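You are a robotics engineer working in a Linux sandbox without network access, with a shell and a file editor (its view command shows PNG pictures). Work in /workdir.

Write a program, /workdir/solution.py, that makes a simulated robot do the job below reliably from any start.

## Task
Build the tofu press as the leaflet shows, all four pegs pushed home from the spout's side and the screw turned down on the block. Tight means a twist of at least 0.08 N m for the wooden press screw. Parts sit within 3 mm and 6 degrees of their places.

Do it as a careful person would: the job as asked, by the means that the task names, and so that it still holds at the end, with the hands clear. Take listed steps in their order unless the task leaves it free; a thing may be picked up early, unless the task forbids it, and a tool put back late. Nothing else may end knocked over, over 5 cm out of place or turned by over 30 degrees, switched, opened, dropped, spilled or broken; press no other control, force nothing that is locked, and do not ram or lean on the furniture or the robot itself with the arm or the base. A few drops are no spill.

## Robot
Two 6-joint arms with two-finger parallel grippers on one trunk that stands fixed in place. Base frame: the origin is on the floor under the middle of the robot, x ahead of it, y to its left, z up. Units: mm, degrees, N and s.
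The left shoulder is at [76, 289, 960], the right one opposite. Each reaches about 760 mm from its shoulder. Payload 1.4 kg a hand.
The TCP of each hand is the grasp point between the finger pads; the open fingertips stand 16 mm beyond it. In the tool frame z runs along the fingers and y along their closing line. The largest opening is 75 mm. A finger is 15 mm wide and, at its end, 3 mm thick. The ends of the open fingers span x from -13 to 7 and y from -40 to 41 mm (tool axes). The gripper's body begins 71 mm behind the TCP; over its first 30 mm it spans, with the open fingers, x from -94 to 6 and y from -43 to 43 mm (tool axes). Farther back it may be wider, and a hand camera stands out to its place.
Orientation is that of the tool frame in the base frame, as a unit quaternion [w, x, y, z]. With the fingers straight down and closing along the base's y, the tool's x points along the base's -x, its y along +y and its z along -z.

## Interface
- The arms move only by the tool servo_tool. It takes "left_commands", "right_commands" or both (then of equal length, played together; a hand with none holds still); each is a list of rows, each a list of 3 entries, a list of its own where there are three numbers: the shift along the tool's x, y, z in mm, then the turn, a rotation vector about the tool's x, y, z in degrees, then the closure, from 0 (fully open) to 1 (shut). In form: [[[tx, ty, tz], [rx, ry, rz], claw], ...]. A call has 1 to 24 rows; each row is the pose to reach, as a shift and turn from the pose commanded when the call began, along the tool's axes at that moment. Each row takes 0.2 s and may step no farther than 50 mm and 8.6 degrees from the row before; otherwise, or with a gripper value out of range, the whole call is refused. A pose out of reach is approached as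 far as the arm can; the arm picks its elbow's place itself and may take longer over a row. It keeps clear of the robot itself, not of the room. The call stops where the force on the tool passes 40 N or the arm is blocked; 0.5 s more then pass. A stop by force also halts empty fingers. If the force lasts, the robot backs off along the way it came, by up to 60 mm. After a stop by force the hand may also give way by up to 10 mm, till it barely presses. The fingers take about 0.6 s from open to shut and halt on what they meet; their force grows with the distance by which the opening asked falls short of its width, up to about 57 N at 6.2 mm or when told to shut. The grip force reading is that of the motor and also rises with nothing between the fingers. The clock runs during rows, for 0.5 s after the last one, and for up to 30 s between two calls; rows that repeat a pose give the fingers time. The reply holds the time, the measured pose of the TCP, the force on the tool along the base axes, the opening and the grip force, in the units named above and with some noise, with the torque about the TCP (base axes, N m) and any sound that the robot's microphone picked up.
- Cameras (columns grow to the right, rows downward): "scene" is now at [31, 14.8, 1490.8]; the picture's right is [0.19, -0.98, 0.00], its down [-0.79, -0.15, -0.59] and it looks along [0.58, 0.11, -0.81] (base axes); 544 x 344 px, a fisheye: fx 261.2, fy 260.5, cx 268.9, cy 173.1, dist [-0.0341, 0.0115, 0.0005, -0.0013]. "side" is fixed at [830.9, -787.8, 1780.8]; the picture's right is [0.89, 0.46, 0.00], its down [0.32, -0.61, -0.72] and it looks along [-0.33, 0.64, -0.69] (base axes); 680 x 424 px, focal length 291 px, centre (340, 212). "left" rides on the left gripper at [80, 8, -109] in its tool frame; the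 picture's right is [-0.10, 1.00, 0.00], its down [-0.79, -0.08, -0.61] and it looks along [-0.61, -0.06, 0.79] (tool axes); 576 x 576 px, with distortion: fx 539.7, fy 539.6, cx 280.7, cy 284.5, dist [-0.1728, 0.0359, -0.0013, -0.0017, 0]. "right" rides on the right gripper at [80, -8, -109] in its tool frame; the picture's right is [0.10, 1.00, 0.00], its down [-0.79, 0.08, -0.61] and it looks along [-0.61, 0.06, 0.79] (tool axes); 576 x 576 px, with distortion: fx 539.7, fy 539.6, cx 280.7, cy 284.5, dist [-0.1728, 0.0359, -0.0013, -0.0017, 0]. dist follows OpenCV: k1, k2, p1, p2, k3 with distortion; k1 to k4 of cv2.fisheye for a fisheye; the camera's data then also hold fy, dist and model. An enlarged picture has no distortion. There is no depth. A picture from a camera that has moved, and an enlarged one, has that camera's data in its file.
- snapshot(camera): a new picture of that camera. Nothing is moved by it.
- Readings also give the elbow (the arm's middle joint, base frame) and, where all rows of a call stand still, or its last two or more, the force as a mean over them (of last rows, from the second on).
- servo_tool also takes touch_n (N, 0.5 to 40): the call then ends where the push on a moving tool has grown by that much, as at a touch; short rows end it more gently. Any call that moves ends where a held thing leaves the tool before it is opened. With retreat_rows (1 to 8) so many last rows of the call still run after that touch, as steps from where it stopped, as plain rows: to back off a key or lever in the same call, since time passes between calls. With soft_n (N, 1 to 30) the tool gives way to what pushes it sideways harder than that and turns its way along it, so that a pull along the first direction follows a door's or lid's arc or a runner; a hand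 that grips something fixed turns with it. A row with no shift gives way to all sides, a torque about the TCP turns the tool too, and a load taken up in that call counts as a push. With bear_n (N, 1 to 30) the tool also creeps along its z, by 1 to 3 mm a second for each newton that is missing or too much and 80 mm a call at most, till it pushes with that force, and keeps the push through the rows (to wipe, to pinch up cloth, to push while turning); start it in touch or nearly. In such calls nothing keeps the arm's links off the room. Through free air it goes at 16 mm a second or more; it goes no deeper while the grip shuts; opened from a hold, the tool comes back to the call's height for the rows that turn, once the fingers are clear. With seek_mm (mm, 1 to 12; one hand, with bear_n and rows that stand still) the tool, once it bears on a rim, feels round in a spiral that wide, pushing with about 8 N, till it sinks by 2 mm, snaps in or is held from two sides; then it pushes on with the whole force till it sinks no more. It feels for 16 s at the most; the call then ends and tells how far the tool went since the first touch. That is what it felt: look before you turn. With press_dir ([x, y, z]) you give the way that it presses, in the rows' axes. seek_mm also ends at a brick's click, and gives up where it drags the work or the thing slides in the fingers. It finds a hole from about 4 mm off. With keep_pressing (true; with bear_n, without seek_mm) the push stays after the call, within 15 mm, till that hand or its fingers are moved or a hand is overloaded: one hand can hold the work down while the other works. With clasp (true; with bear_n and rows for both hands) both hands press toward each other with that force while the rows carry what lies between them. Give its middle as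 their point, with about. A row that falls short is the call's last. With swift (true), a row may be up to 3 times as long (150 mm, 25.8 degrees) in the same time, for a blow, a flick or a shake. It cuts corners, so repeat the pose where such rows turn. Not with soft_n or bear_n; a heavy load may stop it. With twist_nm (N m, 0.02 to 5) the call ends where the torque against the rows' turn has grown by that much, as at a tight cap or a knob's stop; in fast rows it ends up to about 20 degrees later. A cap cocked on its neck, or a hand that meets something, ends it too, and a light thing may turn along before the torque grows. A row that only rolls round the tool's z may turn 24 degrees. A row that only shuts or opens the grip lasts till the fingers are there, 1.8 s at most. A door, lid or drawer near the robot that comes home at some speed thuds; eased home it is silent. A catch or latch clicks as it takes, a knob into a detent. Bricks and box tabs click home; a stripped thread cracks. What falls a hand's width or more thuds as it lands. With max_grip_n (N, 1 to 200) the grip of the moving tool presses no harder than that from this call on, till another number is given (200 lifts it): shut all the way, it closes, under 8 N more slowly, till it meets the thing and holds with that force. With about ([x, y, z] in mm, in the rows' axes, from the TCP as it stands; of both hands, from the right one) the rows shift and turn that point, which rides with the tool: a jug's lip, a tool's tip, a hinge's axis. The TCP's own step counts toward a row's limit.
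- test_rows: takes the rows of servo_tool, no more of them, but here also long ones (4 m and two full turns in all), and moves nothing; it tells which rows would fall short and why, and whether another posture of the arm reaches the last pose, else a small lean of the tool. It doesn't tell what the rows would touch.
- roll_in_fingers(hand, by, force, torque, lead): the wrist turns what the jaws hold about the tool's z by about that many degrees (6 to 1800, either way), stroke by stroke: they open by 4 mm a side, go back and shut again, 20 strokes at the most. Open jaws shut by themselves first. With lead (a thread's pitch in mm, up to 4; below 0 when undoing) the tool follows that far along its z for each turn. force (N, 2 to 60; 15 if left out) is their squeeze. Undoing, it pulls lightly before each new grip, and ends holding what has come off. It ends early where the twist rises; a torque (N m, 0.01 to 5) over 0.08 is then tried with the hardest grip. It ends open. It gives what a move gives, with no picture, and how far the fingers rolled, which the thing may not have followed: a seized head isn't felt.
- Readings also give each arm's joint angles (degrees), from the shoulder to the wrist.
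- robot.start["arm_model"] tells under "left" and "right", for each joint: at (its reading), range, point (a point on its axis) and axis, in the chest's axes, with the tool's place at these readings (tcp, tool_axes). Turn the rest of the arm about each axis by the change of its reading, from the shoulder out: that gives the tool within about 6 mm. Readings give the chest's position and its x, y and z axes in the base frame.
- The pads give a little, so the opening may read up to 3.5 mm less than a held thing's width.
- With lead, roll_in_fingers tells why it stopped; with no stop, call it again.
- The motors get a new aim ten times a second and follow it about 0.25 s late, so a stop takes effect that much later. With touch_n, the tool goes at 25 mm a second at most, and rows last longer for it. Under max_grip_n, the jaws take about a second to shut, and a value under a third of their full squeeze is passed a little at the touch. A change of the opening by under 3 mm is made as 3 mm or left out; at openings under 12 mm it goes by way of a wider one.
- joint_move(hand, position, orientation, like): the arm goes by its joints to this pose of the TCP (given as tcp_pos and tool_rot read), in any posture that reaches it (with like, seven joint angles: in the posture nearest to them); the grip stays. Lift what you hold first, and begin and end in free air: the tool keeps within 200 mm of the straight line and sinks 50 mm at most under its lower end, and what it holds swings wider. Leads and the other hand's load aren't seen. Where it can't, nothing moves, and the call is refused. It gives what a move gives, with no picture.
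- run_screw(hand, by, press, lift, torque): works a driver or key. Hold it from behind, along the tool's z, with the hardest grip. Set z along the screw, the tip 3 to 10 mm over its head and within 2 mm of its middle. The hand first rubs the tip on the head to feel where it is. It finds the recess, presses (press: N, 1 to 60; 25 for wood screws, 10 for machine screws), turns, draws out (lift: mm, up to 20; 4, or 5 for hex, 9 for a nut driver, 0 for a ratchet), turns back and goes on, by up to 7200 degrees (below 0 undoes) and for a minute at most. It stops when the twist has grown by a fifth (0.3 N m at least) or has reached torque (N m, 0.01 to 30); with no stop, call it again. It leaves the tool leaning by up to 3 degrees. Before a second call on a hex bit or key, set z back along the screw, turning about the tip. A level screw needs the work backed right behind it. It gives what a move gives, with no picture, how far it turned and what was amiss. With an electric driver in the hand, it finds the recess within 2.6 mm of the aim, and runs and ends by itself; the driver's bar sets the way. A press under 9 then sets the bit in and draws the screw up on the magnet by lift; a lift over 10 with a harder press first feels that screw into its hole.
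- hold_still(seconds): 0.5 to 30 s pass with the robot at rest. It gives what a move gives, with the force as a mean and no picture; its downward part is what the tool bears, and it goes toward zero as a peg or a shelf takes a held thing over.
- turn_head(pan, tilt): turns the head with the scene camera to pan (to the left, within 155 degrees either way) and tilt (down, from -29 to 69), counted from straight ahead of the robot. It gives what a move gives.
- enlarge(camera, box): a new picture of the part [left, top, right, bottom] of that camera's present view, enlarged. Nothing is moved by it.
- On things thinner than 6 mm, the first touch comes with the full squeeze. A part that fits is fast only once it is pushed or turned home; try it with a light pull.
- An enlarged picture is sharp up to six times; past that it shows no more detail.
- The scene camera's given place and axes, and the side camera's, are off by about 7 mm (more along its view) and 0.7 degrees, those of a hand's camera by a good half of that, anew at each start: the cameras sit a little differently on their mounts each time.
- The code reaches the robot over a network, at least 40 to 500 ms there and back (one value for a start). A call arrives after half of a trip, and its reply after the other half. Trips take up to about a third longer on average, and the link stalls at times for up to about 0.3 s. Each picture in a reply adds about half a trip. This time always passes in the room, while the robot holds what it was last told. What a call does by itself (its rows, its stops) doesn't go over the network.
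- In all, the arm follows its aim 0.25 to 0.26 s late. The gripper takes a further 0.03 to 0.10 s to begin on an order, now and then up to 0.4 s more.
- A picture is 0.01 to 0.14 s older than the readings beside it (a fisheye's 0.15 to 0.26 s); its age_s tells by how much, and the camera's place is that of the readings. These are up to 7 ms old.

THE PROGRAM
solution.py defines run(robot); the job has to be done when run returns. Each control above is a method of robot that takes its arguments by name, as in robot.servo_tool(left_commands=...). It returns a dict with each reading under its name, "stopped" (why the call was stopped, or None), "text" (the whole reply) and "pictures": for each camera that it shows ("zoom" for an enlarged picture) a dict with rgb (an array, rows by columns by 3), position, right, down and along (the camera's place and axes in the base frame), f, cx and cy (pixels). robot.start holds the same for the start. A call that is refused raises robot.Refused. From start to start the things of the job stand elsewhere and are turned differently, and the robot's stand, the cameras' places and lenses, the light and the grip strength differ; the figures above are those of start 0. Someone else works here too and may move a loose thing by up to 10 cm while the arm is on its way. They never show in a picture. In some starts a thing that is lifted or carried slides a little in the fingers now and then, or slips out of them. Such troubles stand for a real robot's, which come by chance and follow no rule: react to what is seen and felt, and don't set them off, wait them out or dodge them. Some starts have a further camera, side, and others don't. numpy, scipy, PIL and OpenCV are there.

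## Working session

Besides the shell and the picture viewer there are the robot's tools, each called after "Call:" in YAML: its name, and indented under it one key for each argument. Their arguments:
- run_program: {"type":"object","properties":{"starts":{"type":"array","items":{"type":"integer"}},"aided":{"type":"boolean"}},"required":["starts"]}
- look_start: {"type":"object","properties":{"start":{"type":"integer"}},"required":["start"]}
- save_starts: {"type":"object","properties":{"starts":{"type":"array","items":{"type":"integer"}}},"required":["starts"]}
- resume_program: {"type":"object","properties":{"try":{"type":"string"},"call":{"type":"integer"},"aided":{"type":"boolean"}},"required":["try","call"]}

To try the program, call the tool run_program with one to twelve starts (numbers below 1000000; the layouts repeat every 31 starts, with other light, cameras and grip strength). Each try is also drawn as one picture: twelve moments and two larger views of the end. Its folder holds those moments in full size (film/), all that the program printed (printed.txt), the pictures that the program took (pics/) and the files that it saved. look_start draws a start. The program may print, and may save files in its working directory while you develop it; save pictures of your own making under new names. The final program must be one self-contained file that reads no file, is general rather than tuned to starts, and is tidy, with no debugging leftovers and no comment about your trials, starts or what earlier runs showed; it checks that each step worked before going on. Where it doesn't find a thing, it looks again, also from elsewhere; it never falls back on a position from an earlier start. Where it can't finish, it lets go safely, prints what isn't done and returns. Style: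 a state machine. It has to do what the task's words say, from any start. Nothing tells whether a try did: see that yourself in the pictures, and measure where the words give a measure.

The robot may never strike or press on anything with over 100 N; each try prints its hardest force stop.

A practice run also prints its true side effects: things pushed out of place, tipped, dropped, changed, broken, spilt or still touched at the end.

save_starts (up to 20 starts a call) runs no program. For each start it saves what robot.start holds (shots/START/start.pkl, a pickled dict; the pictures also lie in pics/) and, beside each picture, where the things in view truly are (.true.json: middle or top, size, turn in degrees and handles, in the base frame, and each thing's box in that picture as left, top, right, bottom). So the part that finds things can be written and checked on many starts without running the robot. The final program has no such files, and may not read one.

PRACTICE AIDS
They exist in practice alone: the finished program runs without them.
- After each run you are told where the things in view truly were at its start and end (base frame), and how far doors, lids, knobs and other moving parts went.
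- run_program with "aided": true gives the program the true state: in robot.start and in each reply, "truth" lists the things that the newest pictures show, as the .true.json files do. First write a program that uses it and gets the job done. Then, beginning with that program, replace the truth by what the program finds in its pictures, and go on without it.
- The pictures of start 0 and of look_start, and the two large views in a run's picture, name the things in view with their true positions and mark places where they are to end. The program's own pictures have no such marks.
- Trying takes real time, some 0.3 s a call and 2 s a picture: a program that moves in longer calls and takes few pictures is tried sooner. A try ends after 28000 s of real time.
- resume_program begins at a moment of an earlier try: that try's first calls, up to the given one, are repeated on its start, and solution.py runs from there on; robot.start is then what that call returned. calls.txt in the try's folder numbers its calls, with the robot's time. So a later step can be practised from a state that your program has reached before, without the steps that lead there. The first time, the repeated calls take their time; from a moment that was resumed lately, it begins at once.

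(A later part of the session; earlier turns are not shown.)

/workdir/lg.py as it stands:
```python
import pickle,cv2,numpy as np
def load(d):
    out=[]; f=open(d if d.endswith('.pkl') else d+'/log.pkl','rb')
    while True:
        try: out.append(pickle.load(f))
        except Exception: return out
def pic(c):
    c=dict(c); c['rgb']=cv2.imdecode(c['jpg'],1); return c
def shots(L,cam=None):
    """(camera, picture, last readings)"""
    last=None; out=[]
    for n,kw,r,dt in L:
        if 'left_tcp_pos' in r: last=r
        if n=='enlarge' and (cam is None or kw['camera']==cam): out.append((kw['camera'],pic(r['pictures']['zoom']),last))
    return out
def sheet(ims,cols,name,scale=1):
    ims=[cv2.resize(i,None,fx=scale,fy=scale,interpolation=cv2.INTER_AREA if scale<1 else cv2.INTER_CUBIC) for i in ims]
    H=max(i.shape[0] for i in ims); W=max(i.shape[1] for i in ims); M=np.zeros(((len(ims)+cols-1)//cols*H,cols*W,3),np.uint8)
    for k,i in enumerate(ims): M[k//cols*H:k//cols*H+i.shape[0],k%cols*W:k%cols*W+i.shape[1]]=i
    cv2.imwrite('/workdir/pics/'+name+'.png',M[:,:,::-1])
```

```bash
cd /workdir && cat src/70_skills.py src/80_machine.py
```

```text
# ---------------------------------------------------------------- handling the parts

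class Hands:
    """What the arms can do: go somewhere, take hold, fit a part, let go."""

    def __init__(self, world):
        self.world, self.planner = world, Planner(world)

    def travel(self, arm, goal, opening):
        """Go through free air to a posture, slowing down at each corner of the way; the fingers move once they are clear."""
        path, last = [], arm.q
        for k, corner in enumerate(self.planner.way(arm, goal, opening)):
            if np.abs(corner - last).max() > 0.1:
                count = int(1.25 * len(arm.spaced(last, [corner], 44, 7.6))) + 2
                share = np.arange(1, count + 1) / count
                path += list(last + (corner - last) * (share - np.sin(2 * np.pi * share) / 4 / np.pi)[:, None])
            last = corner
            if k == 0 and not arm.held and abs(opening - arm.width) > 2:
                arm.follow(path)
                path, arm.claw = [], 1 - opening / arm.OPEN
        arm.follow(path)
        if arm.held:
            self.check_hold(arm)
            arm.held.shake([1.5, 0.1, 1.5, 0.2, 2.5, 0.2])

    def park(self, arm):
        if not arm.parked:
            self.travel(arm, arm.parking, arm.width)

    def clear(self, arm):
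        """Let go of anything between the fingers, draw them back and park."""
        if not arm.parked:
            arm.ease()
            arm.held = None
            if arm.claw == 1 and arm.width > 3:
                arm.jaws(arm.width + 14)
            arm.glide([arm.pose @ frame((0, 0, -Planner.STANDOFF))], 8, free=False)
            self.park(arm)

    def go(self, arm, pose, opening=0.0):
        """Bring the tool to a pose, with the other arm out of the way."""
        goal, room = arm.solve(pose)
        if room < -3:
            raise Trouble(f"the {arm.name} arm does not reach")
        for other in self.world.arms:
            if other is not arm:
                self.park(other)
        self.travel(arm, goal, opening)

    def check_hold(self, arm):
        if arm.width < arm.span - 2.5:
            raise Trouble(f"the {arm.held.name} has slipped out of the {arm.name} hand")

    def confirm(self, arm, *parts):
        """Look at parts with a hand; if that does not bear them out, with the head as well."""
        verdict = self.world.look(arm, watch=parts)
        for part in parts:
            if not verdict.get(part) and not self.world.look(None, part.middle, watch=parts).get(part):
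                raise Trouble(f"the {part.name} is not where it was expected")

    def take(self, move):
        """Put the open fingers around a part, as it is seen from near by, and shut them on it."""
        arm, part = move.arm, move.part
        if part.parent is self.world.table:
            part.shake([1.5, 1.5, 0, 0, 0, 1.5])
        offset = move.start @ move.grip

        def tool(back=0.0):
            return part.world() @ offset @ frame((0, 0, -back))

        opening, brink = self.planner.opening(move, tool(), 3.5), self.planner.brink(move)
        self.go(arm, tool(Planner.STANDOFF), opening)
        self.confirm(arm, part)
        arm.glide([tool(brink)], 5)
        self.confirm(arm, part)
        arm.settle(tool(brink), vec(3, 3, 3) - 1.8 * np.abs(tool()[:3, 1]), 3)
        for back in np.linspace(brink, 0, 2 + (opening < move.width + 15))[1:]:
            arm.glide([tool(back)], 6)
            if length(gap(tool(back), arm.pose)[0]) > 6:
                raise Trouble(f"the {arm.name} hand has met something on its way to the {part.name}")
        arm.settle(tool(), 2.2, 2)
        arm.jaws(0)
        if not -5 < arm.width - move.width < 2.5:
            arm.jaws(opening)
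            raise Trouble(f"the {arm.name} hand has missed the {part.name}")
        arm.span = arm.width
        if part.parent is self.world.table and part is not self.world.base:
            seen = inverse(arm.pose) @ tool()
            pinched = frame(seen[:3, 3] * (1, 0, 1), turn(turn_of(seen) * EY))
            part.put(arm.pose @ pinched @ inverse(move.grip), [1.2, 0.25, 1.2, 0.5, 2, 0.5], arm.hand, np.zeros(3))
            arm.held, part.step = part, None

    def lift(self, arm, height=Planner.LIFT):
        arm.load = arm.held.kind.weight
        arm.glide([shifted(arm.pose, height * EZ)], 6)
        self.check_hold(arm)
        self.confirm(arm, arm.held)

    def let_go(self, move):
        """Open the fingers and draw them back the way they point."""
        arm = move.arm
        arm.ease()
        arm.held = None
        arm.jaws(self.planner.opening(move, arm.pose))
        arm.glide([arm.pose @ frame((0, 0, -Planner.STANDOFF))], 8)

    def lay_down(self, move):
        arm, part = move.arm, move.part

        def tool(height):
            return shifted(move.end, height * EZ) @ inverse(part.pose)

        self.go(arm, tool(Planner.LIFT))
        self.confirm(arm, part)
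        arm.glide([tool(5)], 6)
        arm.glide([tool(-2.5)], 2.5, free=False)
        self.world.lay(part, part.world(), 2, 2)
        self.let_go(move)
        self.confirm(arm, part)

    def drag(self, move):
        """Slide the base, held by its spout, over the table."""
        arm, base = move.arm, self.world.base
        offset = inverse(arm.pose) @ base.world()
        for _ in range(3):
            shift, rot = gap(base.world(), move.end)
            if length(shift[:2]) < 15 and abs(rot[2]) < 7:
                break
            weight = BASE_WEIGHT + sum(part.kind.weight for part in self.world.parts if part.parent is base)
            arm.glide([move.end @ inverse(offset)], 9, push=(0.68 * weight * unit(shift * (1, 1, 0)), offset[:3, 3]), free=False)
            self.world.lay(base, arm.pose @ offset, 4, 3)
        self.let_go(move)
        self.confirm(arm, base)

    def rake(self, arm, part, pose, pull):
        """Hook the open fingers behind a part that is too far to be gripped, and draw it nearer."""
        def tool(height):
            return shifted(part.world() @ offset, height * EZ)

        offset = inverse(part.world()) @ pose
        self.go(arm, tool(40), Planner.RAKE)
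        self.confirm(arm, part)
        arm.glide([tool(24)], 5)
        arm.settle(tool(24), 2.0, 2)
        arm.glide([tool(0)], 6)
        start = arm.pose
        arm.glide([shifted(tool(0), pull)], 9, push=(0.8 * unit(pull), vec(0, 0, 12)), free=False)
        moved = (arm.pose[:3, 3] - start[:3, 3]) * (1, 1, 0)
        self.world.lay(part, shifted(part.world(), moved - 8 * unit(pull)), 5, 5)
        arm.glide([shifted(arm.pose, 4 * EZ - 6 * unit(pull)), shifted(arm.pose, 45 * EZ)], 8)
        self.confirm(arm, part)

    def push_home(self, peg):
        """Push a peg that is caught in its hole with the shut fingertips, ever harder, until its head is home."""
        world = self.world
        arm, local = self.planner.poke(peg)

        def tool(back):
            return world.seat(peg.step) @ frame((-back, 0, 0)) @ local

        def left():
            return -(inverse(world.seat(peg.step)) @ arm.pose @ inverse(local))[0, 3]

        self.go(arm, tool(world.left(peg) + 22))
        self.confirm(arm, peg)
        arm.glide([tool(world.left(peg) + 7)], 5)
        arm.settle(tool(world.left(peg) + 7), 2.0, 3, vec(-4, 0, 16)[None])
        for force in (1, 3, 6, 9):
            arm.glide([tool(-1.5)], 4, push=(force * world.seat(peg.step)[:3, 0], vec(-4, 0, 16)), free=False)
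            if left() < 0.8 and force > 1:
                break
        peg.put(world.seat(peg.step) @ peg.step.pose(max(left(), 0)) @ peg.twin, [1.5, 0.4, 0.4, 0.5, 0.5, 0.5], world.base)
        world.base.shake([1.5, 0.7, 0, 0, 0, 0.4])
        arm.glide([tool(30)], 6, free=False)
        self.confirm(arm, peg)

    def twist(self, move):
        """Turn the screw clockwise through one stroke. Tells whether it has come tight."""
        world, arm, screw = self.world, move.arm, move.part
        start, axis, done = arm.pose, screw.world()[:3, 3], 0.0
        room = (inverse(world.holder(BLOCK_STEP).world()) @ screw.world())[2, 3] - BLOCK.hi[2]

        def wound(T, angle):
            return shifted(turned(T, -angle * EZ, axis), -angle * PITCH / 360 * EZ)

        goal = 0.0
        while goal < move.end and goal - done < 4:
            angles = np.arange(goal, min(goal + max(3, min(20, (room - 3) / PITCH * 360 - goal)), move.end) + 0.1, 3)[1:]
            if not len(angles):
                break
            arm.glide([wound(start, angle) for angle in angles], 6, push=(-0.5 * EZ, np.zeros(3)), free=False)
            goal, done = angles[-1], -gap(start, arm.pose)[1][2]
        screw.put(wound(screw.world(), done), [0.5, 0.5, 1.5, 0.5, 0.5, 3], world.base)
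        self.let_go(move)
        self.confirm(arm, screw)
        return goal - done >= 4


class Fitting:
    """Brings a held part into its seat."""

    def __init__(self, hands, move, step):
        self.hands, self.world, self.move, self.step = hands, hands.world, move, step
        self.arm, self.part = move.arm, move.part
        self.signs = move.signs

    def tool(self, relative):
        """The tool's pose that puts the part in a pose relative to its seat."""
        return self.world.seat(self.step) @ relative @ self.move.end @ inverse(self.part.pose)

    def relative(self):
        return inverse(self.world.seat(self.step)) @ self.part.world() @ inverse(self.move.end)

    def left(self):
        return -self.relative()[:3, 3] @ self.step.way

    def tips(self):
        """The part's leading corners in the tool's frame."""
        corners = np.array([self.step.tip + np.append(self.step.corner * signs, 0) for signs in itertools.product(BOTH, BOTH)])
        return carry(self.part.pose @ inverse(self.move.end), corners)

    def observe(self):
        self.hands.confirm(self.arm, self.part)
        self.world.look(None, carry(self.arm.pose, self.tips().mean(0)), watch=[self.part])

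    def align(self):
        step, arm = self.step, self.arm
        within = 1.6 + 1.2 * np.abs(step.way)
        arm.glide([self.tool(step.hover(self.signs))], 4)
        self.observe()
        arm.settle(self.tool(step.hover(self.signs)), within, 4, self.tips())

    def enter(self):
        self.arm.glide([self.tool(pose) for pose in self.step.entry(self.signs)], 2.5, free=False)

    def press(self, poses, force, pace=5.0):
        way = self.world.seat(self.step)[:3, :3] @ self.step.way
        self.arm.glide([self.tool(pose) for pose in poses], pace, push=(force * way, self.tips().mean(0)), free=False)
        self.hands.check_hold(self.arm)

    def wiggle(self, left, size):
        """Poses that circle and rock about the part's way."""
        first, second = np.roll(np.abs(self.step.way), 1), np.roll(np.abs(self.step.way), 2)
        reach = max(self.step.corner.max(), 25)
        return [shifted(turned(self.step.pose(left), 40 * size / reach * np.sin(2 * angle) * self.step.way, self.step.tip),
                        size * (np.cos(angle) * first + np.sin(angle) * second))
                for angle in np.linspace(0, 2 * np.pi, 9)] + [self.step.pose(left)]

    def descend(self):
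        """Go on in stages, wiggling and pushing harder where the part sticks. Tells whether it got home."""
        stalls, end, best = 0, self.move.short, self.left()
        while stalls < 4:
            before = self.left()
            goal = max([before - 18, end - 1] + [gate - 5 for gate in self.step.gates if gate < before - 2])
            if stalls:
                self.press(self.wiggle(max(before - 3, end - 1), 1.5 + stalls), 1.0 + 1.5 * stalls, 3)
            else:
                self.press([self.step.pose(goal)], 1.0 * (goal < end))
            stalls, best = 0 if self.left() < best - 2.5 else stalls + 1, min(best, self.left())
            if stalls == 1 or self.left() < end + 3:
                self.part.shake([0.5, 0.1, 0.5, 0.3, 1, 0.3])
                self.world.base.shake([0.4, 0.4, 0, 0, 0, 0.15])
                self.observe()
                if self.left() < end + 2 + 0.6 * stalls:
                    return True
        return self.part.name == "peg" and self.left() < self.step.shorts[-1] + 4

    def withdraw(self):
        self.arm.glide([self.tool(self.step.pose(max(self.left(), self.step.depth + 2)))], 5, free=False)

    def run(self):
        self.hands.go(self.arm, self.tool(self.step.hover(self.signs, 14)))
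        self.hands.confirm(self.arm, self.part)
        for _ in range(5):
            self.align()
            self.enter()
            if self.descend():
                break
            self.withdraw()
        else:
            raise Trouble(f"the {self.part.name} does not go in")
        home = self.world.seat(self.step) @ self.step.pose(max(self.left(), 0) * (self.part.name == "peg")) @ self.move.end
        self.part.put(between(self.part.world(), home, 0.7), [0.6, 0.6, 0.8, 0.5, 0.5, 0.5], self.world.base)
        self.part.step, self.part.twin = self.step, self.move.end
        self.hands.let_go(self.move)
        self.hands.confirm(self.arm, self.part)


# ---------------------------------------------------------------- the state machine

class Job:
    """Each state is a method that does its part and names the next state."""
    MOST_TROUBLES = 14

    def __init__(self, robot):
        self.world = World(robot)
        self.hands = Hands(self.world)
        self.planner = self.hands.planner
        self.state, self.troubles = "start", 0
        self.move = self.step = None
        self.tight = False

    def run(self):
        while self.state:
            self.advance()

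    def advance(self):
        try:
            self.state = getattr(self, self.state)()
        except (Trouble, self.world.robot.Refused) as trouble:
            print(f"{self.state}: {trouble}")
            self.troubles += 1
            self.state = None if self.state == "finish" else "recover" if self.troubles < self.MOST_TROUBLES else "finish"

    def start(self):
        for arm in self.world.arms:
            self.hands.park(arm)
        self.world.aim_head()
        self.world.survey()
        return "calibrate"

    def calibrate(self):
        """Learn how each camera sits on its hand and how the joints are off, by looking at the fingers and the kit."""
        world = self.world
        x, y, z = world.base.middle
        for arm in world.arms:
            for out, yaw, tilt, opening in ((60, 0, 0, 75), (40, 45, 15, 25), (-110, -35, 25, 50)):
                R = turn(yaw * arm.side * EZ) @ turn(-tilt * EY) @ DOWN
                self.hands.go(arm, frame((min(x - 170, 400), y - arm.side * (170 + out), z + 150), R), opening)
                world.look(arm, fingers=True, tries=8)
        return "choose"

    def choose(self):
        """Plan the next move: clear the base's lane, draw the base near, or take the leaflet's next step."""
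        world, planner = self.world, self.planner
        if self.proud():
            return "push_home"
        berth = planner.berth()
        if berth is not None:
            blockers = planner.blockers(berth)
            if not blockers:
                self.move, self.step = planner.haul(berth), None
                return self.chosen(world.base)
            part = blockers[0]
            step = next(step for step in STEPS if step.kind is part.kind and not world.holder(step))
            self.move, self.step = planner.toward(part, step, berth)
            return self.chosen(part)
        step = next((step for step in STEPS if not world.holder(step)), None)
        if step is None:
            return "tighten"
        parts = [part for part in world.known() if part.kind is step.kind and part.parent is not world.base]
        if not parts:
            raise Trouble(f"no {step.kind.name} is found")
        for part in sorted(parts, key=lambda part: part.middle[0]):
            self.move, self.step = planner.toward(part, step)
            if self.move:
                return "fetch"
        return self.chosen(min(parts, key=lambda part: part.middle[0]))

    def proud(self):
        return [part for part in self.world.parts if part.name == "peg" and part.step and self.world.left(part) > 1.2]

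    def push_home(self):
        peg = self.proud()[0]
        self.hands.push_home(peg)
        if peg in self.proud():
            raise Trouble("the peg does not go home")
        return "choose"

    def chosen(self, part):
        if self.move:
            return "fetch"
        self.move = self.planner.hook(part)
        if self.move is None:
            raise Trouble(f"the {part.name} is out of reach")
        return "rake"

    def rake(self):
        self.hands.rake(*self.move)
        return "choose"

    def fetch(self):
        self.hands.take(self.move)
        if self.move.part is self.world.base:
            return "drag"
        self.hands.lift(self.move.arm)
        return "fit" if self.step else "lay_down"

    def drag(self):
        self.hands.drag(self.move)
        return "choose"

    def lay_down(self):
        self.hands.lay_down(self.move)
        return "choose"

    def fit(self):
        Fitting(self.hands, self.move, self.step).run()
        return "choose"

    def tighten(self):
        self.move = self.planner.stroke(self.world.holder(STEPS[-1]))
        self.hands.take(self.move)
        self.tight = self.hands.twist(self.move)
        return "finish" if self.tight else "choose"

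    def recover(self):
        """Get the hands clear and take stock."""
        for arm in self.world.arms:
            if arm.held and arm.width < arm.span - 2.5:
                arm.held.known, arm.held.parent, arm.held = False, self.world.table, None
            if arm.held:
                return "finish"
            self.hands.clear(arm)
        self.world.survey()
        return "choose"

    def finish(self):
        for arm in self.world.arms:
            self.hands.clear(arm)
        missing = [step.kind.name for step in STEPS if not self.world.holder(step)]
        if missing or not self.tight:
            print("Not done:", ", ".join([f"{name} not fitted" for name in missing] + ["screw not tight"] * (not self.tight)))


def run(robot):
    Job(robot).run()
```

```bash
cd /workdir && cat src/x_dev.py; cat build.sh dev.sh ft.sh; cat st.py; cat fake.py; ls; ls runs 2>/dev/null | tail
```

```text
# ================================================================ development only
import pickle, time, os, io, traceback
np.set_printoptions(precision=1, suppress=True, linewidth=200)
_JQ = [cv2.IMWRITE_JPEG_QUALITY, 97, cv2.IMWRITE_JPEG_SAMPLING_FACTOR, cv2.IMWRITE_JPEG_SAMPLING_FACTOR_444]
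def _table():
    t = {k: v for k, v in globals().items() if isinstance(v, (type, Shape, Step)) and k[0] != '_'}
    for n in ('KINDS', 'STEPS', 'FINGERS'):
        for i, v in enumerate(globals()[n]): t[(n, i)] = v
    return t
_T = _table(); _I = {id(v): k for k, v in _T.items()}
def dumps(obj, robot):
    f = io.BytesIO(); p = pickle.Pickler(f, 4)
    p.persistent_id = lambda o: 'robot' if o is robot else _I.get(id(o))
    p.dump(obj); return f.getvalue()
def loads(data, robot):
    u = pickle.Unpickler(io.BytesIO(data)); u.persistent_load = lambda k: robot if k == 'robot' else _T[k]
    return u.load()
class Logged:
    def __init__(s, robot, n=0):
        s._r = robot; s.Refused = robot.Refused; s.start = robot.start; s.n = n; s.clock = 0; s.truth = None
        s._f = open('log.pkl', 'wb'); s.txt = open('dev.txt', 'w'); s._put('start', {}, robot.start)
        os.makedirs('ov', exist_ok=True); os.makedirs('ck', exist_ok=True)
    def _put(s, name, kw, r):
        d = {k: v for k, v in r.items() if k != 'pictures'}; s.last = r; s.clock = r.get('clock', s.clock); d['n'] = s.n
        d['pictures'] = {k: dict({a: b for a, b in c.items() if a != 'rgb'}, jpg=cv2.imencode('.jpg', c['rgb'], _JQ)[1]) for k, c in r.get('pictures', {}).items()}
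        pickle.dump((name, kw, d, 0), s._f); s._f.flush()
    def say(s, *a): print('%4d %6.1f' % (s.n, s.clock), *a, file=s.txt, flush=True)
    def __getattr__(s, name):
        def call(**kw):
            try: r = getattr(s._r, name)(**kw)
            except s.Refused as e: s.say('REFUSED', name, e); raise
            s.n += 1; s._put(name, kw, r)
            if r.get('stopped'): s.say('STOPPED', r['stopped'])
            t = r.get('text', '')
            for line in t.split('\n'):
                if any(k in line.lower() for k in ('thud', 'click', 'crack', 'sound', 'heard')): s.say('SOUND', line[:200])
            return r
        return call
def overlay(picture, bodies, covers=(), text=''):
    im = np.clip(picture.rgb, 0, 255); im = (255 * (np.clip(im / np.percentile(im, 99), 0, 1)) ** 0.8).astype(np.uint8)
    m = Marks(picture, list(bodies), covers)
    if len(m.point):
        o, w = picture.edges_near(m, 4); q = (w * np.exp(-0.5 * (o / 1.3) ** 2)).max(1)
        for p, k in zip(m.pixel, q):
            cv2.circle(im, (int(p[0] * 16), int(p[1] * 16)), 14, (0, 255, 0) if k > .35 else (255, 0, 255), -1, cv2.LINE_AA, 4)
    cv2.putText(im, text, (3, 16), 0, .6, (0, 0, 0), 3); cv2.putText(im, text, (3, 16), 0, .6, (255, 255, 0), 1)
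    return im
def _wrap(cls, name):
    def deco(f):
        old = getattr(cls, name); setattr(cls, name, lambda s, *a, **k: f(old, s, *a, **k))
    return deco
def _rel(f):
    T = f.relative(); return 'rel %s %s tips %s' % (T[:3, 3], turn_of(T), carry(T, f.step.tip + np.append(f.step.corner * f.signs, 0)) - f.step.tip - np.append(f.step.corner * f.signs, 0))
def instrument():
    @_wrap(World, 'picture')
    def _(old, w, *a, **k):
        w.robot.pic = old(w, *a, **k); return w.robot.pic
    @_wrap(World, '_fitted')
    def _(old, w, *a, **k):
        fit = old(w, *a, **k); w.robot.fits.append(fit); return fit
    @_wrap(World, 'look')
    def _(old, w, arm=None, *a, **k):
        r = w.robot; r.fits = []; open('ck/l%04d.pkl' % (r.n + 1), 'wb').write(dumps((w, arm, a, k), r)); t = time.process_time()
        before = {p: p.pose for p in w.known()}; hand = arm and arm.pose
        v = old(w, arm, *a, **k); t = time.process_time() - t; sc = {}
        for f in r.fits:
            for b in f.count:
                if f.count[b] >= 10: sc[b] = f.score[b]
        moved = ' '.join('%s%s%s' % (p.name[:5], *gap(before[p], p.pose)) for p in before if np.abs(carry(before[p], p.shape.corners) - carry(p.pose, p.shape.corners)).max() > 1.5)
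        r.say('  look', arm.name if arm else 'head', '%.1fs' % t, ' '.join('%s%s%d' % (getattr(b, 'name', 'F').replace(' board', '').replace(' tray', '')[:5], ':' if v.get(b, True) else '!', 100 * x) for b, x in sc.items()), 'hand %s%s' % gap(hand, arm.pose) if arm else '', '|', moved)
        covers = [c for o in w.arms for c in o.covers if o is not arm]
        im = overlay(r.pic, w.known() + (arm.fingers if arm else []), covers, '%d %s' % (r.n, r.job.state))
        cv2.imwrite('ov/%04d.jpg' % r.n, im[:, :, ::-1]); return v
    @_wrap(World, 'study')
    def _(old, w, tiles):
        r = w.robot; open('ck/s%04d.pkl' % r.n, 'wb').write(dumps(w, r)); before = {p: p.middle for p in w.known()}; t = time.process_time()
        old(w, tiles); t = time.process_time() - t
        r.say('  survey %.0fs missing' % t, [p.name for p in w.parts if not p.known], 'moved', [(p.name, p.middle - before[p]) for p in before if length(p.middle - before[p]) > 3])
        cv2.imwrite('ov/%04d_s.jpg' % r.n, overlay(Survey(w, tiles).picture, w.known(), [c for a in w.arms for c in a.covers])[:, :, ::-1])
    @_wrap(Arm, 'follow')
    def _(old, a, path, push=None, free=True, **k):
        if not len(path): return
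        try: old(a, path, push, free, **k)
        finally: a.world.robot.say('    move', a.name[0], len(path), 'err %s %s' % gap(a.forward(path[-1]), a.pose), 'push %s' % push[0] if push else '', 'bias', a.bias, 'F', vec(*a.world.robot.last.get(a.name + '_force', ())), 'Tz %s' % a.world.robot.last.get(a.name + '_ft_torque', [0] * 3)[2] if a.world.robot.job.state == 'tighten' else '', 'w', a.width)
    @_wrap(Arm, 'jaws')
    def _(old, a, *x, **k):
        p = a.pose; old(a, *x, **k); a.world.robot.say('  jaws', x, '->', a.width, 'hand %s%s' % gap(p, a.pose))
    for name in ('align', 'enter', 'press', 'observe', 'withdraw'):
        @_wrap(Fitting, name)
        def _(old, f, *a, name=name, **k):
            out = old(f, *a, **k); f.world.robot.say('  ' + name.upper(), _rel(f)); return out
    @_wrap(Job, 'advance')
    def _(old, job):
        r = job.world.robot; open('ck/j%04d_%s.pkl' % (r.n, job.state), 'wb').write(dumps(job, r)); r.say(job.state.upper()); was, n = job.state, job.troubles
        old(job); m = job.move
        if job.troubles > n: r.say('TROUBLE')
        if was == 'choose' and job.state == 'fetch':
            T = m.part.world() @ m.start @ m.grip
            r.say('PLAN', m.part.name, m.arm.name, 'cost %.1f w%d' % (m.cost, m.width), T[:3, 3], T[:3, 2], 'step', STEPS.index(job.step) if job.step in STEPS else None, m.signs, m.short)
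        if was == 'tighten':
            S = inverse(job.world.base.world()) @ m.part.world(); r.say('STROKE', m.arm.name, 'w%d sweep %d' % (m.width, m.end), S[:3, 3], turn_of(S))
        if was == 'fit' and job.troubles == n:
            r.say('SEATED', m.part.name, *gap(job.world.base.world() @ job.step.place @ m.end, m.part.world()))
    old_init = Trouble.__init__
    def init(s, *a): old_init(s, *a); _LOG[0].say('TROUBLE:', *a)
    Trouble.__init__ = init
_LOG = []
STOP = lambda job: False
RESUME = None
def run(robot):
    instrument()
    if RESUME:
        import glob
        key = robot.start.get('clock')
        path = RESUME if isinstance(RESUME, str) else min(RESUME.items(), key=lambda kv: abs(kv[0] - key))[1]
        r = Logged(robot, int(os.path.basename(path)[1:5])); job = loads(open(path, 'rb').read(), r)
    else:
        r = Logged(robot); job = Job(r)
    _LOG.append(r); r.job = job
    try:
        while job.state and not STOP(job): job.advance()
    except Exception:
        r.say(traceback.format_exc()); print(traceback.format_exc()[-400:])
    print('steps', sum(p.step is not None for p in job.world.parts), 'troubles', job.troubles, 'calls', r.n, 'clock', r.clock, 'cpu %.0f' % time.process_time())
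#!/bin/bash
cd /workdir; cat src/[0-9]*.py > prog.py
#!/bin/bash
# dev.sh 'extra python' : builds the instrumented solution.py
cd /workdir; ./build.sh; cat prog.py src/x_dev.py > devprog.py; (cat devprog.py; echo "$1") > solution.py; python -c "import ast;ast.parse(open('solution.py').read())"
#!/bin/bash
./build.sh; export OMP_NUM_THREADS=1; timeout -s INT 500 python -u fake.py 1 3 6 7 8 9 > o1.txt 2>&1 & timeout -s INT 500 python -u fake.py 10 11 13 15 16 4 >o2.txt 2>&1; wait
cat o1.txt o2.txt | awk '/cost +[0-5]\./ && !/(upright|peg|board).*ASIDE/ {next} /RAKE right upright|Not done: screw not tight/ {next} {print}' | cut -c1-150
# compact story of a run: one line per move
import sys,re
for d in sys.argv[1:]:
    print('==',d); line=''; t0=0
    for l in open('runs/%s/dev.txt'%d):
        w=l.split()
        if len(w)<3 or not w[0].isdigit(): continue
        k=w[2]; nums=lambda s:[float(x) for x in re.findall(r'-?\d+\.\d*',s)]
        if k=='PLAN' or k in('RAKE','PUSH_HOME','TIGHTEN','RECOVER','FINISH'):
            if line: print(line[:260])
            line='%s %ds '%(w[0],float(w[1]))+(re.sub(r'\[.*\] step','',' '.join(w[3:])).replace(' board','').replace('cost ','').replace('None None 0','aside') if k=='PLAN' else k)+':'
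            ax=0 if 'peg' in l else 2
        elif k in('PRESS','ENTER','PECK'): line+=' %s%.0f'%({'PRESS':'','ENTER':'e','PECK':'p'}[k],abs(nums(l.split('rel')[1])[ax]))
        elif k=='WITHDRAW': line+=' W'
        elif k=='SEATED': line+=' OK'+re.search(r'\[.*?\]',l).group(0).replace('  ',' ')
        elif k=='TROUBLE:': line+=' !!'+' '.join(w[3:])[:70]
        elif k in('SOUND','STOPPED','REFUSED'): line+=' '+k
    print(line[:260])
# kinematic stand-in: the belief is the truth; checks the logic and the planner
import sys,time,pickle
from prog import *
import prog
np.set_printoptions(precision=1,suppress=True,linewidth=170)
class Fake:
    class Refused(Exception): pass
    def __init__(s,start):
        s.start=start; s.r=dict(start); s.t=0; s.T={}; s.worst=(99,'')
        for n in ('left','right'):
            w,x,y,z=start[n+'_tool_rot']; s.T[n]=frame(start[n+'_tcp_pos'],Rotation.from_quat([x,y,z,w]).as_matrix())
    def servo_tool(s,**kw):
        for a in s.job.world.arms:
            n=a.name; rows=kw.get(n+'_commands')
            if not rows: continue
            assert len(rows)<=24
            P=[np.eye(4)]+[frame(r[0],turn(r[1])) for r in rows]
            for A,B in zip(P,P[1:]):
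                d,r=gap(A,B); assert length(d)<50 and length(r)<8.6,(d,r)
            s.t+=0.2*len(rows)+0.8
            s.T[n]=s.T[n]@P[-1]; c=rows[-1][2]
            s.r[n+'_gripper_width']=75*(1-c) if c<1 or s.job.state=='push_home' else s.job.move.width-1
            s.r[n+'_tcp_pos']=s.T[n][:3,3]; x,y,z,w=Rotation.from_matrix(s.T[n][:3,:3]).as_quat(); s.r[n+'_tool_rot']=[w,x,y,z]
        return dict(s.r,stopped=None,text='')
def make(st):
    start,saved,known,edge,top,leaf=pickle.load(open('worlds/%d.pkl'%st,'rb'))
    for c in start['pictures'].values(): c['rgb']=np.zeros((344,544,3),np.uint8)
    f=Fake(start); job=Job(f); f.job=job; w=job.world
    w.belief.restore(saved); w.edge,w.top=edge,top; w.leaflet=Fixture(leaflet_room(np.mean([t.pose[0,3] for t in w.trays])+178-w.base.pose[0,3]),w.table,leaf)
    w.base.pose[2,3]=3
    for p,k in zip(w.parts,known): p.known=k
    for a in w.arms: a.read(start); a.friction[:]=0; a.FRICTION=a.FRICTION*0; a.STIFFNESS=a.STIFFNESS*1e3
    return job
def look(s,*a,**k):
    s.robot.looks=getattr(s.robot,'looks',0)+1
    return {p:True for p in s.parts}
World.look=look; World.survey=World.aim_head=lambda s:None
_way=Planner.way
def way(s,arm,goal,opening):
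    c=_way(s,arm,goal,opening); balls=hand_balls(arm.width if arm.held else opening)
    if arm.held: balls=np.vstack([balls,np.c_[carry(arm.held.pose,arm.held.kind.balls[:,:3]),arm.held.kind.balls[:,3]]])
    fr=s.free(arm.forward(np.array(arm.spaced(c[0],c[1:],8,3))),balls,s.world.obstacles(arm.held),24)
    if fr.min()<4: print('      way close',s.world.robot.job.state,arm.held and arm.held.name,fr.min().round(1),fr.argmin(),len(fr),len(c))
    return c
Planner.way=way
def describe(job):
    m=job.move
    if job.state=='rake': return 'RAKE %s %s at %s pull %s'%(m[0].name,m[1].name,m[1].middle,m[3])
    T=m.part.world()@m.start@m.grip; E=(job.world.seat(job.step)@m.end if job.step else m.end)@m.grip
    return '%-10s %-5s cost %4.1f w%2d from %s z%s room %2d to %s z%s room %2d %s'%(m.part.name,m.arm.name,m.cost,m.width,T[:3,3].round(),T[:3,2],m.arm.solve(T)[1],E[:3,3].round(),E[:3,2],m.arm.solve(E)[1],'short %d'%m.short if job.step in STEPS else 'ASIDE' if job.step is None else 'HOLDER')
if __name__=='__main__':
  for st in map(int,sys.argv[1:]):
    job=make(st); print('=== start',st); t0=time.time(); job.MOST_TROUBLES=2
    while job.state and not (job.state=="tighten" and job.world.holder(STEPS[-1]).pose[2,3]<125):
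        was=job.state; t=time.time(); job.advance()
        if was=='tighten': print('stroke',job.move.arm.name,job.move.width,job.move.end,(job.move.part.world()@job.move.start@job.move.grip)[:3,2],'%.1fs'%(time.time()-t))
        if was=='choose' and job.state in('fetch','rake'): print('%4.1fs'%(time.time()-t),describe(job))
    print('cpu %.0f sim %.0f looks %d'%(time.time()-t0,job.world.robot.t,job.world.robot.looks))
a1.py
a2.py
a3.py
a4.py
a5.py
a6.py
a7.py
a8.py
b1.py
b2.py
body2.pkl
bp.py
build.sh
c1.py
dbg.py
dev.sh
devprog.py
ed.py
f1.py
f2.py
fake.py
fing.pkl
ft.sh
fv.py
kin0.py
lg.py
m1.py
mkw.py
mont.py
mounts.pkl
mv.py
o1.txt
o2.txt
ov.py
p1.py
pics
pk2png.py
prog.py
q1.py
q2.pkl
q2.py
q3.py
q4.py
rp.py
runs
s1.py
s2.py
sh.py
shots
smoke.py
solution.py
src
src_bak1
st.py
start0
t1.py
t2.py
t3.py
t4.py
t5.py
t6.py
tr.py
v.sh
v1.py
v2.py
v3.py
worlds
xl.py
013_start11
013_start13
014_start1
014_start11
014_start13
014_start8
015_start1
015_start13
015_start3
015_start8
```

```bash
cd /workdir; python st.py 015_start13 015_start8 015_start1 015_start3; cat tr.py; cat rp.py; cat ed.py
```

```text
== 015_start13
21 60s block left 2.7 w45  aside:
38 96s base left 1.9 w49  aside:
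51 124s long left 1.3 w17  0 (1, -1) 0: e0 1 OK[ 0.2 -0.3 0.3]
74 161s long left 1.4 w17  1 (1, -1) 0: e2 1 OK[0.2 0.5 0.4]
101 203s end left 0.5 w12  2 (1, 1) 0: e54 27 6 0 OK[0.7 0.5 0.7]
126 246s end left 0.2 w12  3 (1, 1) 0: e54 33 22 0 OK[ 0.4 -0.1 0.8]
152 290s grate right 3.8 w14  4 (-1, -1) 0: e55 36 18 0 OK[-0.9 -1.3 -1. ]
178 338s lid right 0.1 w20  5 (-1, -1) 0: e40 20 1 OK[-0.8 0.5 -0.9]
204 390s block left 1.3 w45  6 (1, 1) 0: e0 0 OK[-0.6 -1.3 -0.2]
229 435s RAKE:
237 458s upright right 3.9 w34  7 (1, -1) 0: e32 14 1 OK[ 0.9 -0.1 0.1]
261 503s RAKE:
269 522s upright right 3.4 w34  8 (1, -1) 0: e32 12 0 OK[ 0.9 -0.  0. ]
294 566s peg left 13.4 w16  aside:
314 619s peg right 9.4 w16  aside:
339 697s peg right 4.3 w16  9 (1, 1) 12: e46 46 28 18 10 OK[-10.8  1.7 -1.6]
367 749s PUSH_HOME:
377 774s peg left 4.2 w16  10 (1, 1) 12: e47 46 27 17 12 OK[-10.8  1.3 -1.1]
407 826s PUSH_HOME:
417 844s beam right 1.5 w42  11 (-1, 1) 0: e42 22 1 OK[ 1.2 -0.3 -0.3]
441 888s peg left 2.8 w16  12 (1, 1) 0: e32 12 4 OK[ 0.2 0.5 -1.5]
467 933s peg left 2.3 w16  13 (1, 1) 0: e35 14 5 OK[ 1.1 0. -0.6]
492 972s screw left 4.2 w57  14 (1, 1) 0: e1 3 OK[ 1.2 -0. -8.5]
518 1017s TIGHTEN:
537 1056s TIGHTEN:
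555 1090s TIGHTEN: !!the right arm does not reach
572 1124s RECOVER:
579 1133s TIGHTEN:
599 1173s TIGHTEN: !!the right arm does not reach
615 1207s RECOVER:
622 1215s TIGHTEN:
643 1257s TIGHTEN: !!the right arm does not reach
660 1292s RECOVER:
667 1301s TIGHTEN:
688 1341s TIGHTEN: !!the right arm does not reach
== 015_start8
21 49s block left 2.7 w45  aside:
41 96s screw right 7.0 w57  aside:
62 139s base left 1.9 w49  aside:
75 167s long left 1.3 w17  0 (-1, -1) 0: e7 6 1 OK[0.3 0.5 0.2]
105 206s long left 1.3 w17  1 (1, -1) 0: e0 0 OK[ 0.1 -0.5 0.4]
131 243s end left 0.2 w12  2 (1, 1) 0: e54 34 25 6 1 OK[0.6 0.4 0.3]
158 284s end left 0.2 w12  3 (1, -1) 0: e51 30 8 1 OK[0.5 0.2 0.7]
185 323s grate right 4.9 w14  4 (-1, -1) 0: e56 36 18 0 OK[ 1.3 -0.2 -0.3]
211 365s lid right 0.1 w20  5 (-1, -1) 0: e41 23 4 1 OK[ 0.3 1. -0.4]
235 401s block left 1.3 w45  6 (1, 1) 0: e7 6 8 1 OK[-0.2 0.8 -1.7]
269 463s RAKE:
277 484s upright right 4.3 w34  7 (1, -1) 0: e35 16 0 OK[ 1.3 0. -0.1]
302 525s RAKE:
310 543s upright right 3.3 w34  8 (1, -1) 0: e36 20 4 0 OK[ 1.1 -0.1 -0.1]
336 584s peg left 5.2 w16  9 (1, 1) 0: e46 32 12 1 OK[-0.9 0.7 -0.1]
365 632s peg left 4.5 w16  10 (1, 1) 12: e46 33 15 9 OK[-8.6 1.3 -1.1]
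390 670s PUSH_HOME: !!the peg is not where it was expected
403 695s RECOVER:
411 709s beam right 1.7 w42  11 (-1, 1) 0: e46 34 16 0 OK[0.3 0.5 0.3]
439 750s peg left 2.7 w16  12 (1, 1) 0: e31 9 5 OK[ 1.  0.6 -0.5]
464 790s peg left 2.1 w16  13 (1, 1) 0: e36 18 5 OK[ 1.3 0.2 -0.5]
489 827s screw right 5.1 w57  14 (1, 1) 0: !!the right hand has met something on its way to the screw
497 843s RECOVER:
504 852s screw right 4.1 w57  14 (1, 1) 0: !!the right hand has met something on its way to the screw
511 866s RECOVER:
519 876s screw right 4.1 w57  14 (1, 1) 0: !!the right hand has met something on its way to the screw
== 015_start1
21 55s screw right 7.1 w57  aside:
38 87s base left 1.9 w49  aside:
53 116s long left 1.3 w17  0 (1, -1) 0: e7 6 0 OK[-0.2 -0.5 0.5]
79 157s long left 1.3 w17  1 (-1, -1) 0: e1 1 OK[0.1 0.4 0.4]
104 196s end left 3.3 w12  2 (1, 1) 0: e33 23 6 1 OK[ 0.7 -0.2 0.5]
129 237s end left 0.2 w12  3 (1, 1) 0: e56 34 22 2 2 OK[ 0.4 -0.5 0.6]
158 283s grate right 3.7 w14  4 (-1, -1) 0: e60 57 56 55 50 47 43 43 25 17 14 14 8 5 6 1 OK[-0.8 0.3 0.2]
204 367s lid right 0.1 w20  5 (-1, -1) 0: e39 19 0 OK[ 0.9 0.3 -0.9]
229 417s block left 1.3 w45  6 (1, 1) 0: e0 0 OK[ 0.9 -1. -0.5]
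253 459s upright right 3.9 w34  7 (1, -1) 0: e37 20 5 0 OK[1.2 0.2 0.1]
281 511s RAKE:
290 531s upright right 3.4 w34  8 (1, -1) 0: e32 12 0 OK[ 0.8 -0.1 0. ]
317 577s peg left 6.9 w16  aside:
336 611s peg left 6.5 w16  9 (1, 1) 0: e50 48 49 46 24 11 2 6 0 OK[0.1 0.3 0.2] !!the base is out of reach
377 693s RECOVER: !!the base is out of reach
385 707s RECOVER: !!the base is out of reach
389 707s RECOVER: !!the base is out of reach
== 015_start3
21 52s grate right 6.7 w14  aside:
38 85s screw left 7.1 w57  aside:
57 126s block left 2.7 w45  aside:
76 168s base left 1.9 w49  aside:
89 195s long left 1.3 w17  0 (1, -1) 0: e0 0 OK[0.3 0.1 0.3]
112 231s long left 1.6 w17  1 (1, -1) 0: e0 0 OK[0.3 0.4 0.3]
138 271s end left 0.2 w12  2 (1, 1) 0: e53 33 29 28 30 29 29 W e54 34 29 25 21 19 21 19 16 14 14 13 12 W !!the end board is not where it was expected
187 375s RECOVER:
187 375s FINISH:
import sys,lg
d,name=sys.argv[1:3]; a,b=int(sys.argv[3]),int(sys.argv[4]); last=None
for _,kw,r,_ in lg.load('runs/'+d):
    if a<=r['n']<=b and r.get('truth'):
        s=[(t['centre'],t['yaw'],t['tilt']) for t in r['truth'] if name in t['name']]
        if s!=last and s: print(r['n'],' '.join('%d,%d,%d/%d/%d'%(*c,y,t) for c,y,t in s)); last=s
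# replay helper: rp.load(dir, n) -> world, arm, args, kwargs, with a robot that hands out the logged pictures
import devprog, pickle, glob
from devprog import *
import lg
class Rep:
    class Refused(Exception): pass
    def __init__(s,d):
        s.L={e[2]['n']:e for e in lg.load(d)}; s.n=0
        st=min(s.L); s.start=dict(s.L[st][2])
    def enlarge(s,**k):
        s.n+=1; return dict(pictures=dict(zoom=lg.pic(s.L[s.n][2]['pictures']['zoom'])))
_R={}
def look_at(d,n):
    r=_R.setdefault(d,None) or Rep(d); _R[d]=r; r.n=n-1
    return loads(open('%s/ck/l%04d.pkl'%(d,n),'rb').read(),r)
def job_at(d,n):
    r=_R.setdefault(d,None) or Rep(d); _R[d]=r; r.n=n
    return loads(open(sorted(glob.glob('%s/ck/j%04d_*.pkl'%(d,n)))[0],'rb').read(),r)
def sub(f,a,b,n=1):
    import glob
    f=glob.glob('/workdir/src/%s*'%f)[0]
    s=open(f).read(); assert s.count(a)>=1,(f,a); assert n==0 or s.count(a)==1,('ambiguous',f,a); open(f,'w').write(s.replace(a,b))
```

```bash
cd /workdir && ls runs/015_start13 runs/015_start13/film | head -40; ls start0/pics
```

```text
runs/015_start13:
calls.txt
ck
dev.txt
film
film.png
log.pkl
ov
pics
printed.txt
solution.py

runs/015_start13/film:
00_0s.png
01_56s.png
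02_93s.png
03_154s.png
04_226s.png
05_320s.png
06_452s.png
07_656s.png
08_853s.png
09_1053s.png
10_1230s.png
11_1375s.png
000_left.json
000_left.png
000_right.json
000_right.png
000_scene.json
000_scene.png
000_side.json
000_side.png
```

View /workdir/runs/015_start13/film.png

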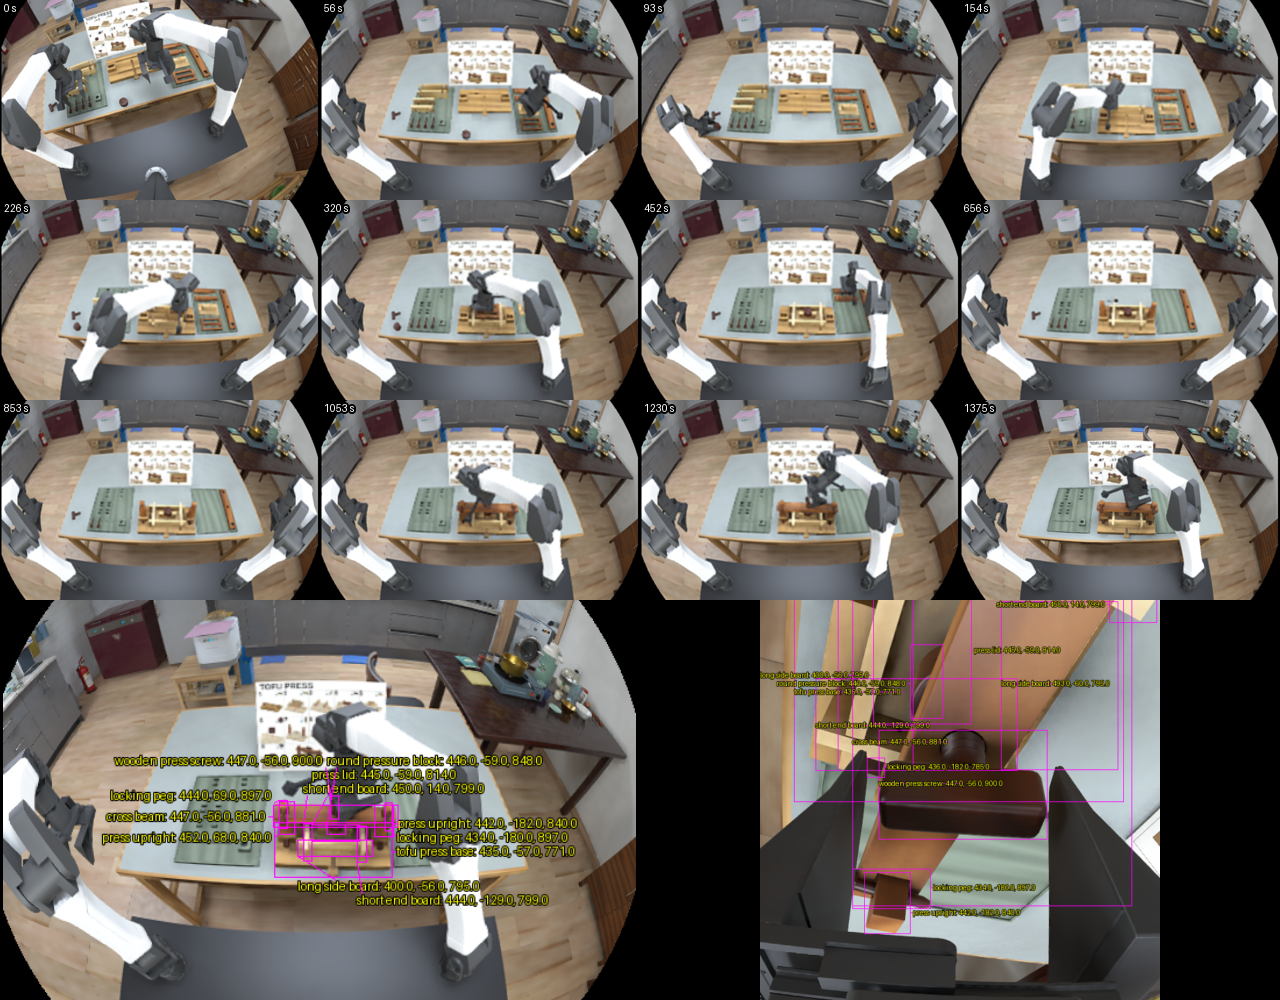

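View /workdir/start0/pics/000_scene.png

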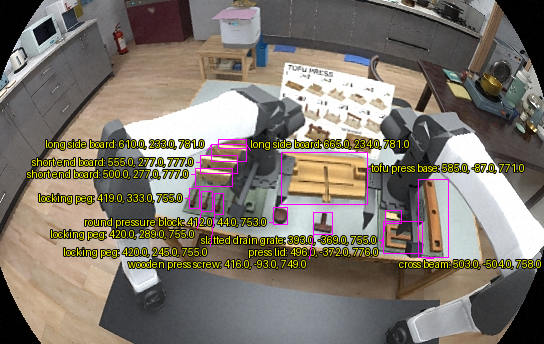

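```bash
cd /workdir && awk '$1>=518 && $1<=556' runs/015_start13/dev.txt | cut -c1-170 | sed 's/bias \[[^]]*\]//' | grep -v look; tail -3 runs/015_start*/printed.txt
```

```text
 518 1017.1 SEATED screw [ 1.2 -0.  -8.5] [-0.3 -0.7 -0. ]
 518 1017.1 CHOOSE
 518 1017.1 TIGHTEN
 520 1026.0     move l 30 err [ 1.   0.4 -3.8] [-0.3  0.3 -0. ]   F [0.9 0.5 0. ] Tz 0.0 w 75.0
 521 1031.4     move r 22 err [ 0.4 -0.  -2.3] [-0.2  0.4 -0.2]   F [2.7 0.6 0.7] Tz -0.05 w 36.5
 523 1033.2     move r 1 err [-0.5 -0.4 -0.2] [-0.3  0.1 -0.1]   F [0.3 0.5 0.6] Tz 0.03 w 36.5
 525 1036.4     move r 7 err [-1.5 -2.9 -2. ] [-0.5  0.5 -0.1]   F [-0.2 -0.2  0. ] Tz 0.01 w 36.5
 526 1037.6     move r 1 err [0.5 0.4 1.2] [ 0.1 -0.2  0. ]   F [0.8 0.1 0.2] Tz -0.01 w 36.5
 527 1038.8   jaws (0,) -> 17.0 hand [-0.3 -0.2 -0.2][0.  0.2 0.1]
 528 1041.0     move r 6 err [-1.6  1.4  0.5] [-0.1  0.  -0. ] push [-0.  -0.  -0.5]  F [ 1.7 -0.4  0.9] Tz 0.03 w 17.0
 529 1043.2     move r 6 err [-1.7  0.9  0.5] [-0.1 -0.2  0.1] push [-0.  -0.  -0.5]  F [2.6 1.6 0.3] Tz 0.03 w 17.0
 530 1045.4     move r 6 err [-0.5  1.5 -0. ] [-0.2  0.4  0.1] push [-0.  -0.  -0.5]  F [-1.5 -1.7 -0.8] Tz 0.05 w 17.0
 531 1047.6     move r 6 err [-1.2  1.3  0.1] [-0.3  0.1 -0.1] push [-0.  -0.  -0.5]  F [-1.2 -3.9  0.7] Tz 0.01 w 17.0
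 532 1049.9     move r 6 err [-1.2  0.6  0.4] [-0.1  0.2  0.6] push [-0.  -0.  -0.5]  F [-2.3 -1.4  0.9] Tz 0.05 w 17.0
 533 1052.1     move r 6 err [-2.3  0.5  0.5] [-0.3  0.1  0.1] push [-0.  -0.  -0.5]  F [-2.4 -2.6 -0.2] Tz -0.01 w 17.0
 535 1054.5   jaws (np.float64(37.0),) -> 37.1 hand [-0.1  0.1  0. ][-0. -0.  0.]
 536 1056.7     move r 6 err [ 0.4  1.4 -0.7] [ 0.3 -0.   0.1]   F [ 0.4 -0.4 -0.6] Tz 0.0 w 37.1
 537 1056.7 STROKE right w17 sweep 110 [  1.4  -0.2 130.8] [-0.4  0.  51.4]
 537 1056.7 CHOOSE
 537 1056.7 TIGHTEN
 538 1059.3     move r 3 err [ 0.9  0.7 -2.5] [ 0.1  0.1 -0.2]   F [1.8 2.  1.1] Tz -0.04 w 37.1
 539 1065.0     move r 23 err [ 0.2 -0.1  0.4] [-0.2  0.3  0.2]   F [-0.2 -0.2 -0.8] Tz 0.01 w 75.0
 541 1067.5     move r 3 err [-1.3 -1.6 -2.2] [-0.5  0.3 -0.1]   F [-0.2 -0.2 -0.2] Tz 0.01 w 75.0
 543 1069.6     move r 1 err [0.9 0.9 0.8] [ 0.1 -0.5 -0.2]   F [-0.8 -1.1 -1. ] Tz -0.01 w 75.0
 544 1071.8     move r 6 err [-0.1  0.7  3.3] [ 0.4 -0.3 -0.1]   F [-1.3 -0.7  0.1] Tz 0.0 w 75.0
 545 1073.1     move r 1 err [-0.6 -0.2  0.1] [-0.1  0.2  0. ]   F [1.8 0.7 0.8] Tz -0.01 w 75.0
 546 1074.8   jaws (0,) -> 56.9 hand [-0.1  0.3 -0. ][0.1 0.  0.1]
 547 1077.0     move r 6 err [-1.7  0.1  0.4] [-0.1 -0.3  0.3] push [-0.  -0.  -0.5]  F [ 0.3 -0.3 -0.3] Tz -0.01 w 56.9
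 548 1079.2     move r 6 err [-1.   0.2 -0.3] [-0.3 -0.1  0.6] push [-0.  -0.  -0.5]  F [-1.2 -1.5 -0.3] Tz 0.04 w 56.9
 549 1081.4     move r 6 err [-1.1 -0.4 -0.1] [-0.4  0.3  0. ] push [-0.  -0.  -0.5]  F [-1.9 -2.6  1. ] Tz 0.04 w 56.9
 550 1083.6     move r 6 err [-1.4 -0.3  0. ] [-0.5  0.2  0.1] push [-0.  -0.  -0.5]  F [-1.6 -3.  -0.1] Tz 0.04 w 56.9
 551 1085.8     move r 6 err [-2.3 -0.3  0.5] [-0.4  0.3  0.2] push [-0.  -0.  -0.5]  F [-1.9 -2.5  0. ] Tz 0.03 w 56.9
 553 1088.2   jaws (75.0,) -> 75.0 hand [ 0.2 -0.1  0.1][0.1 0.1 0. ]
 554 1090.4     move r 6 err [-0.1  0.3 -0.1] [ 0.3 -0.   0.1]   F [ 0.7  0.1 -0.2] Tz 0.03 w 75.0
 555 1090.4 STROKE right w57 sweep 90 [  1.3   0.2 129.7] [ -0.2   0.4 -38.5]
 555 1090.4 CHOOSE
 555 1090.4 TIGHTEN
 556 1093.0     move r 3 err [-0.5  0.9 -0.6] [-0.   0.2 -0.1]   F [-1.9 -2.6 -1.3] Tz 0.0 w 75.0tail: option used in invalid context -- 3
```

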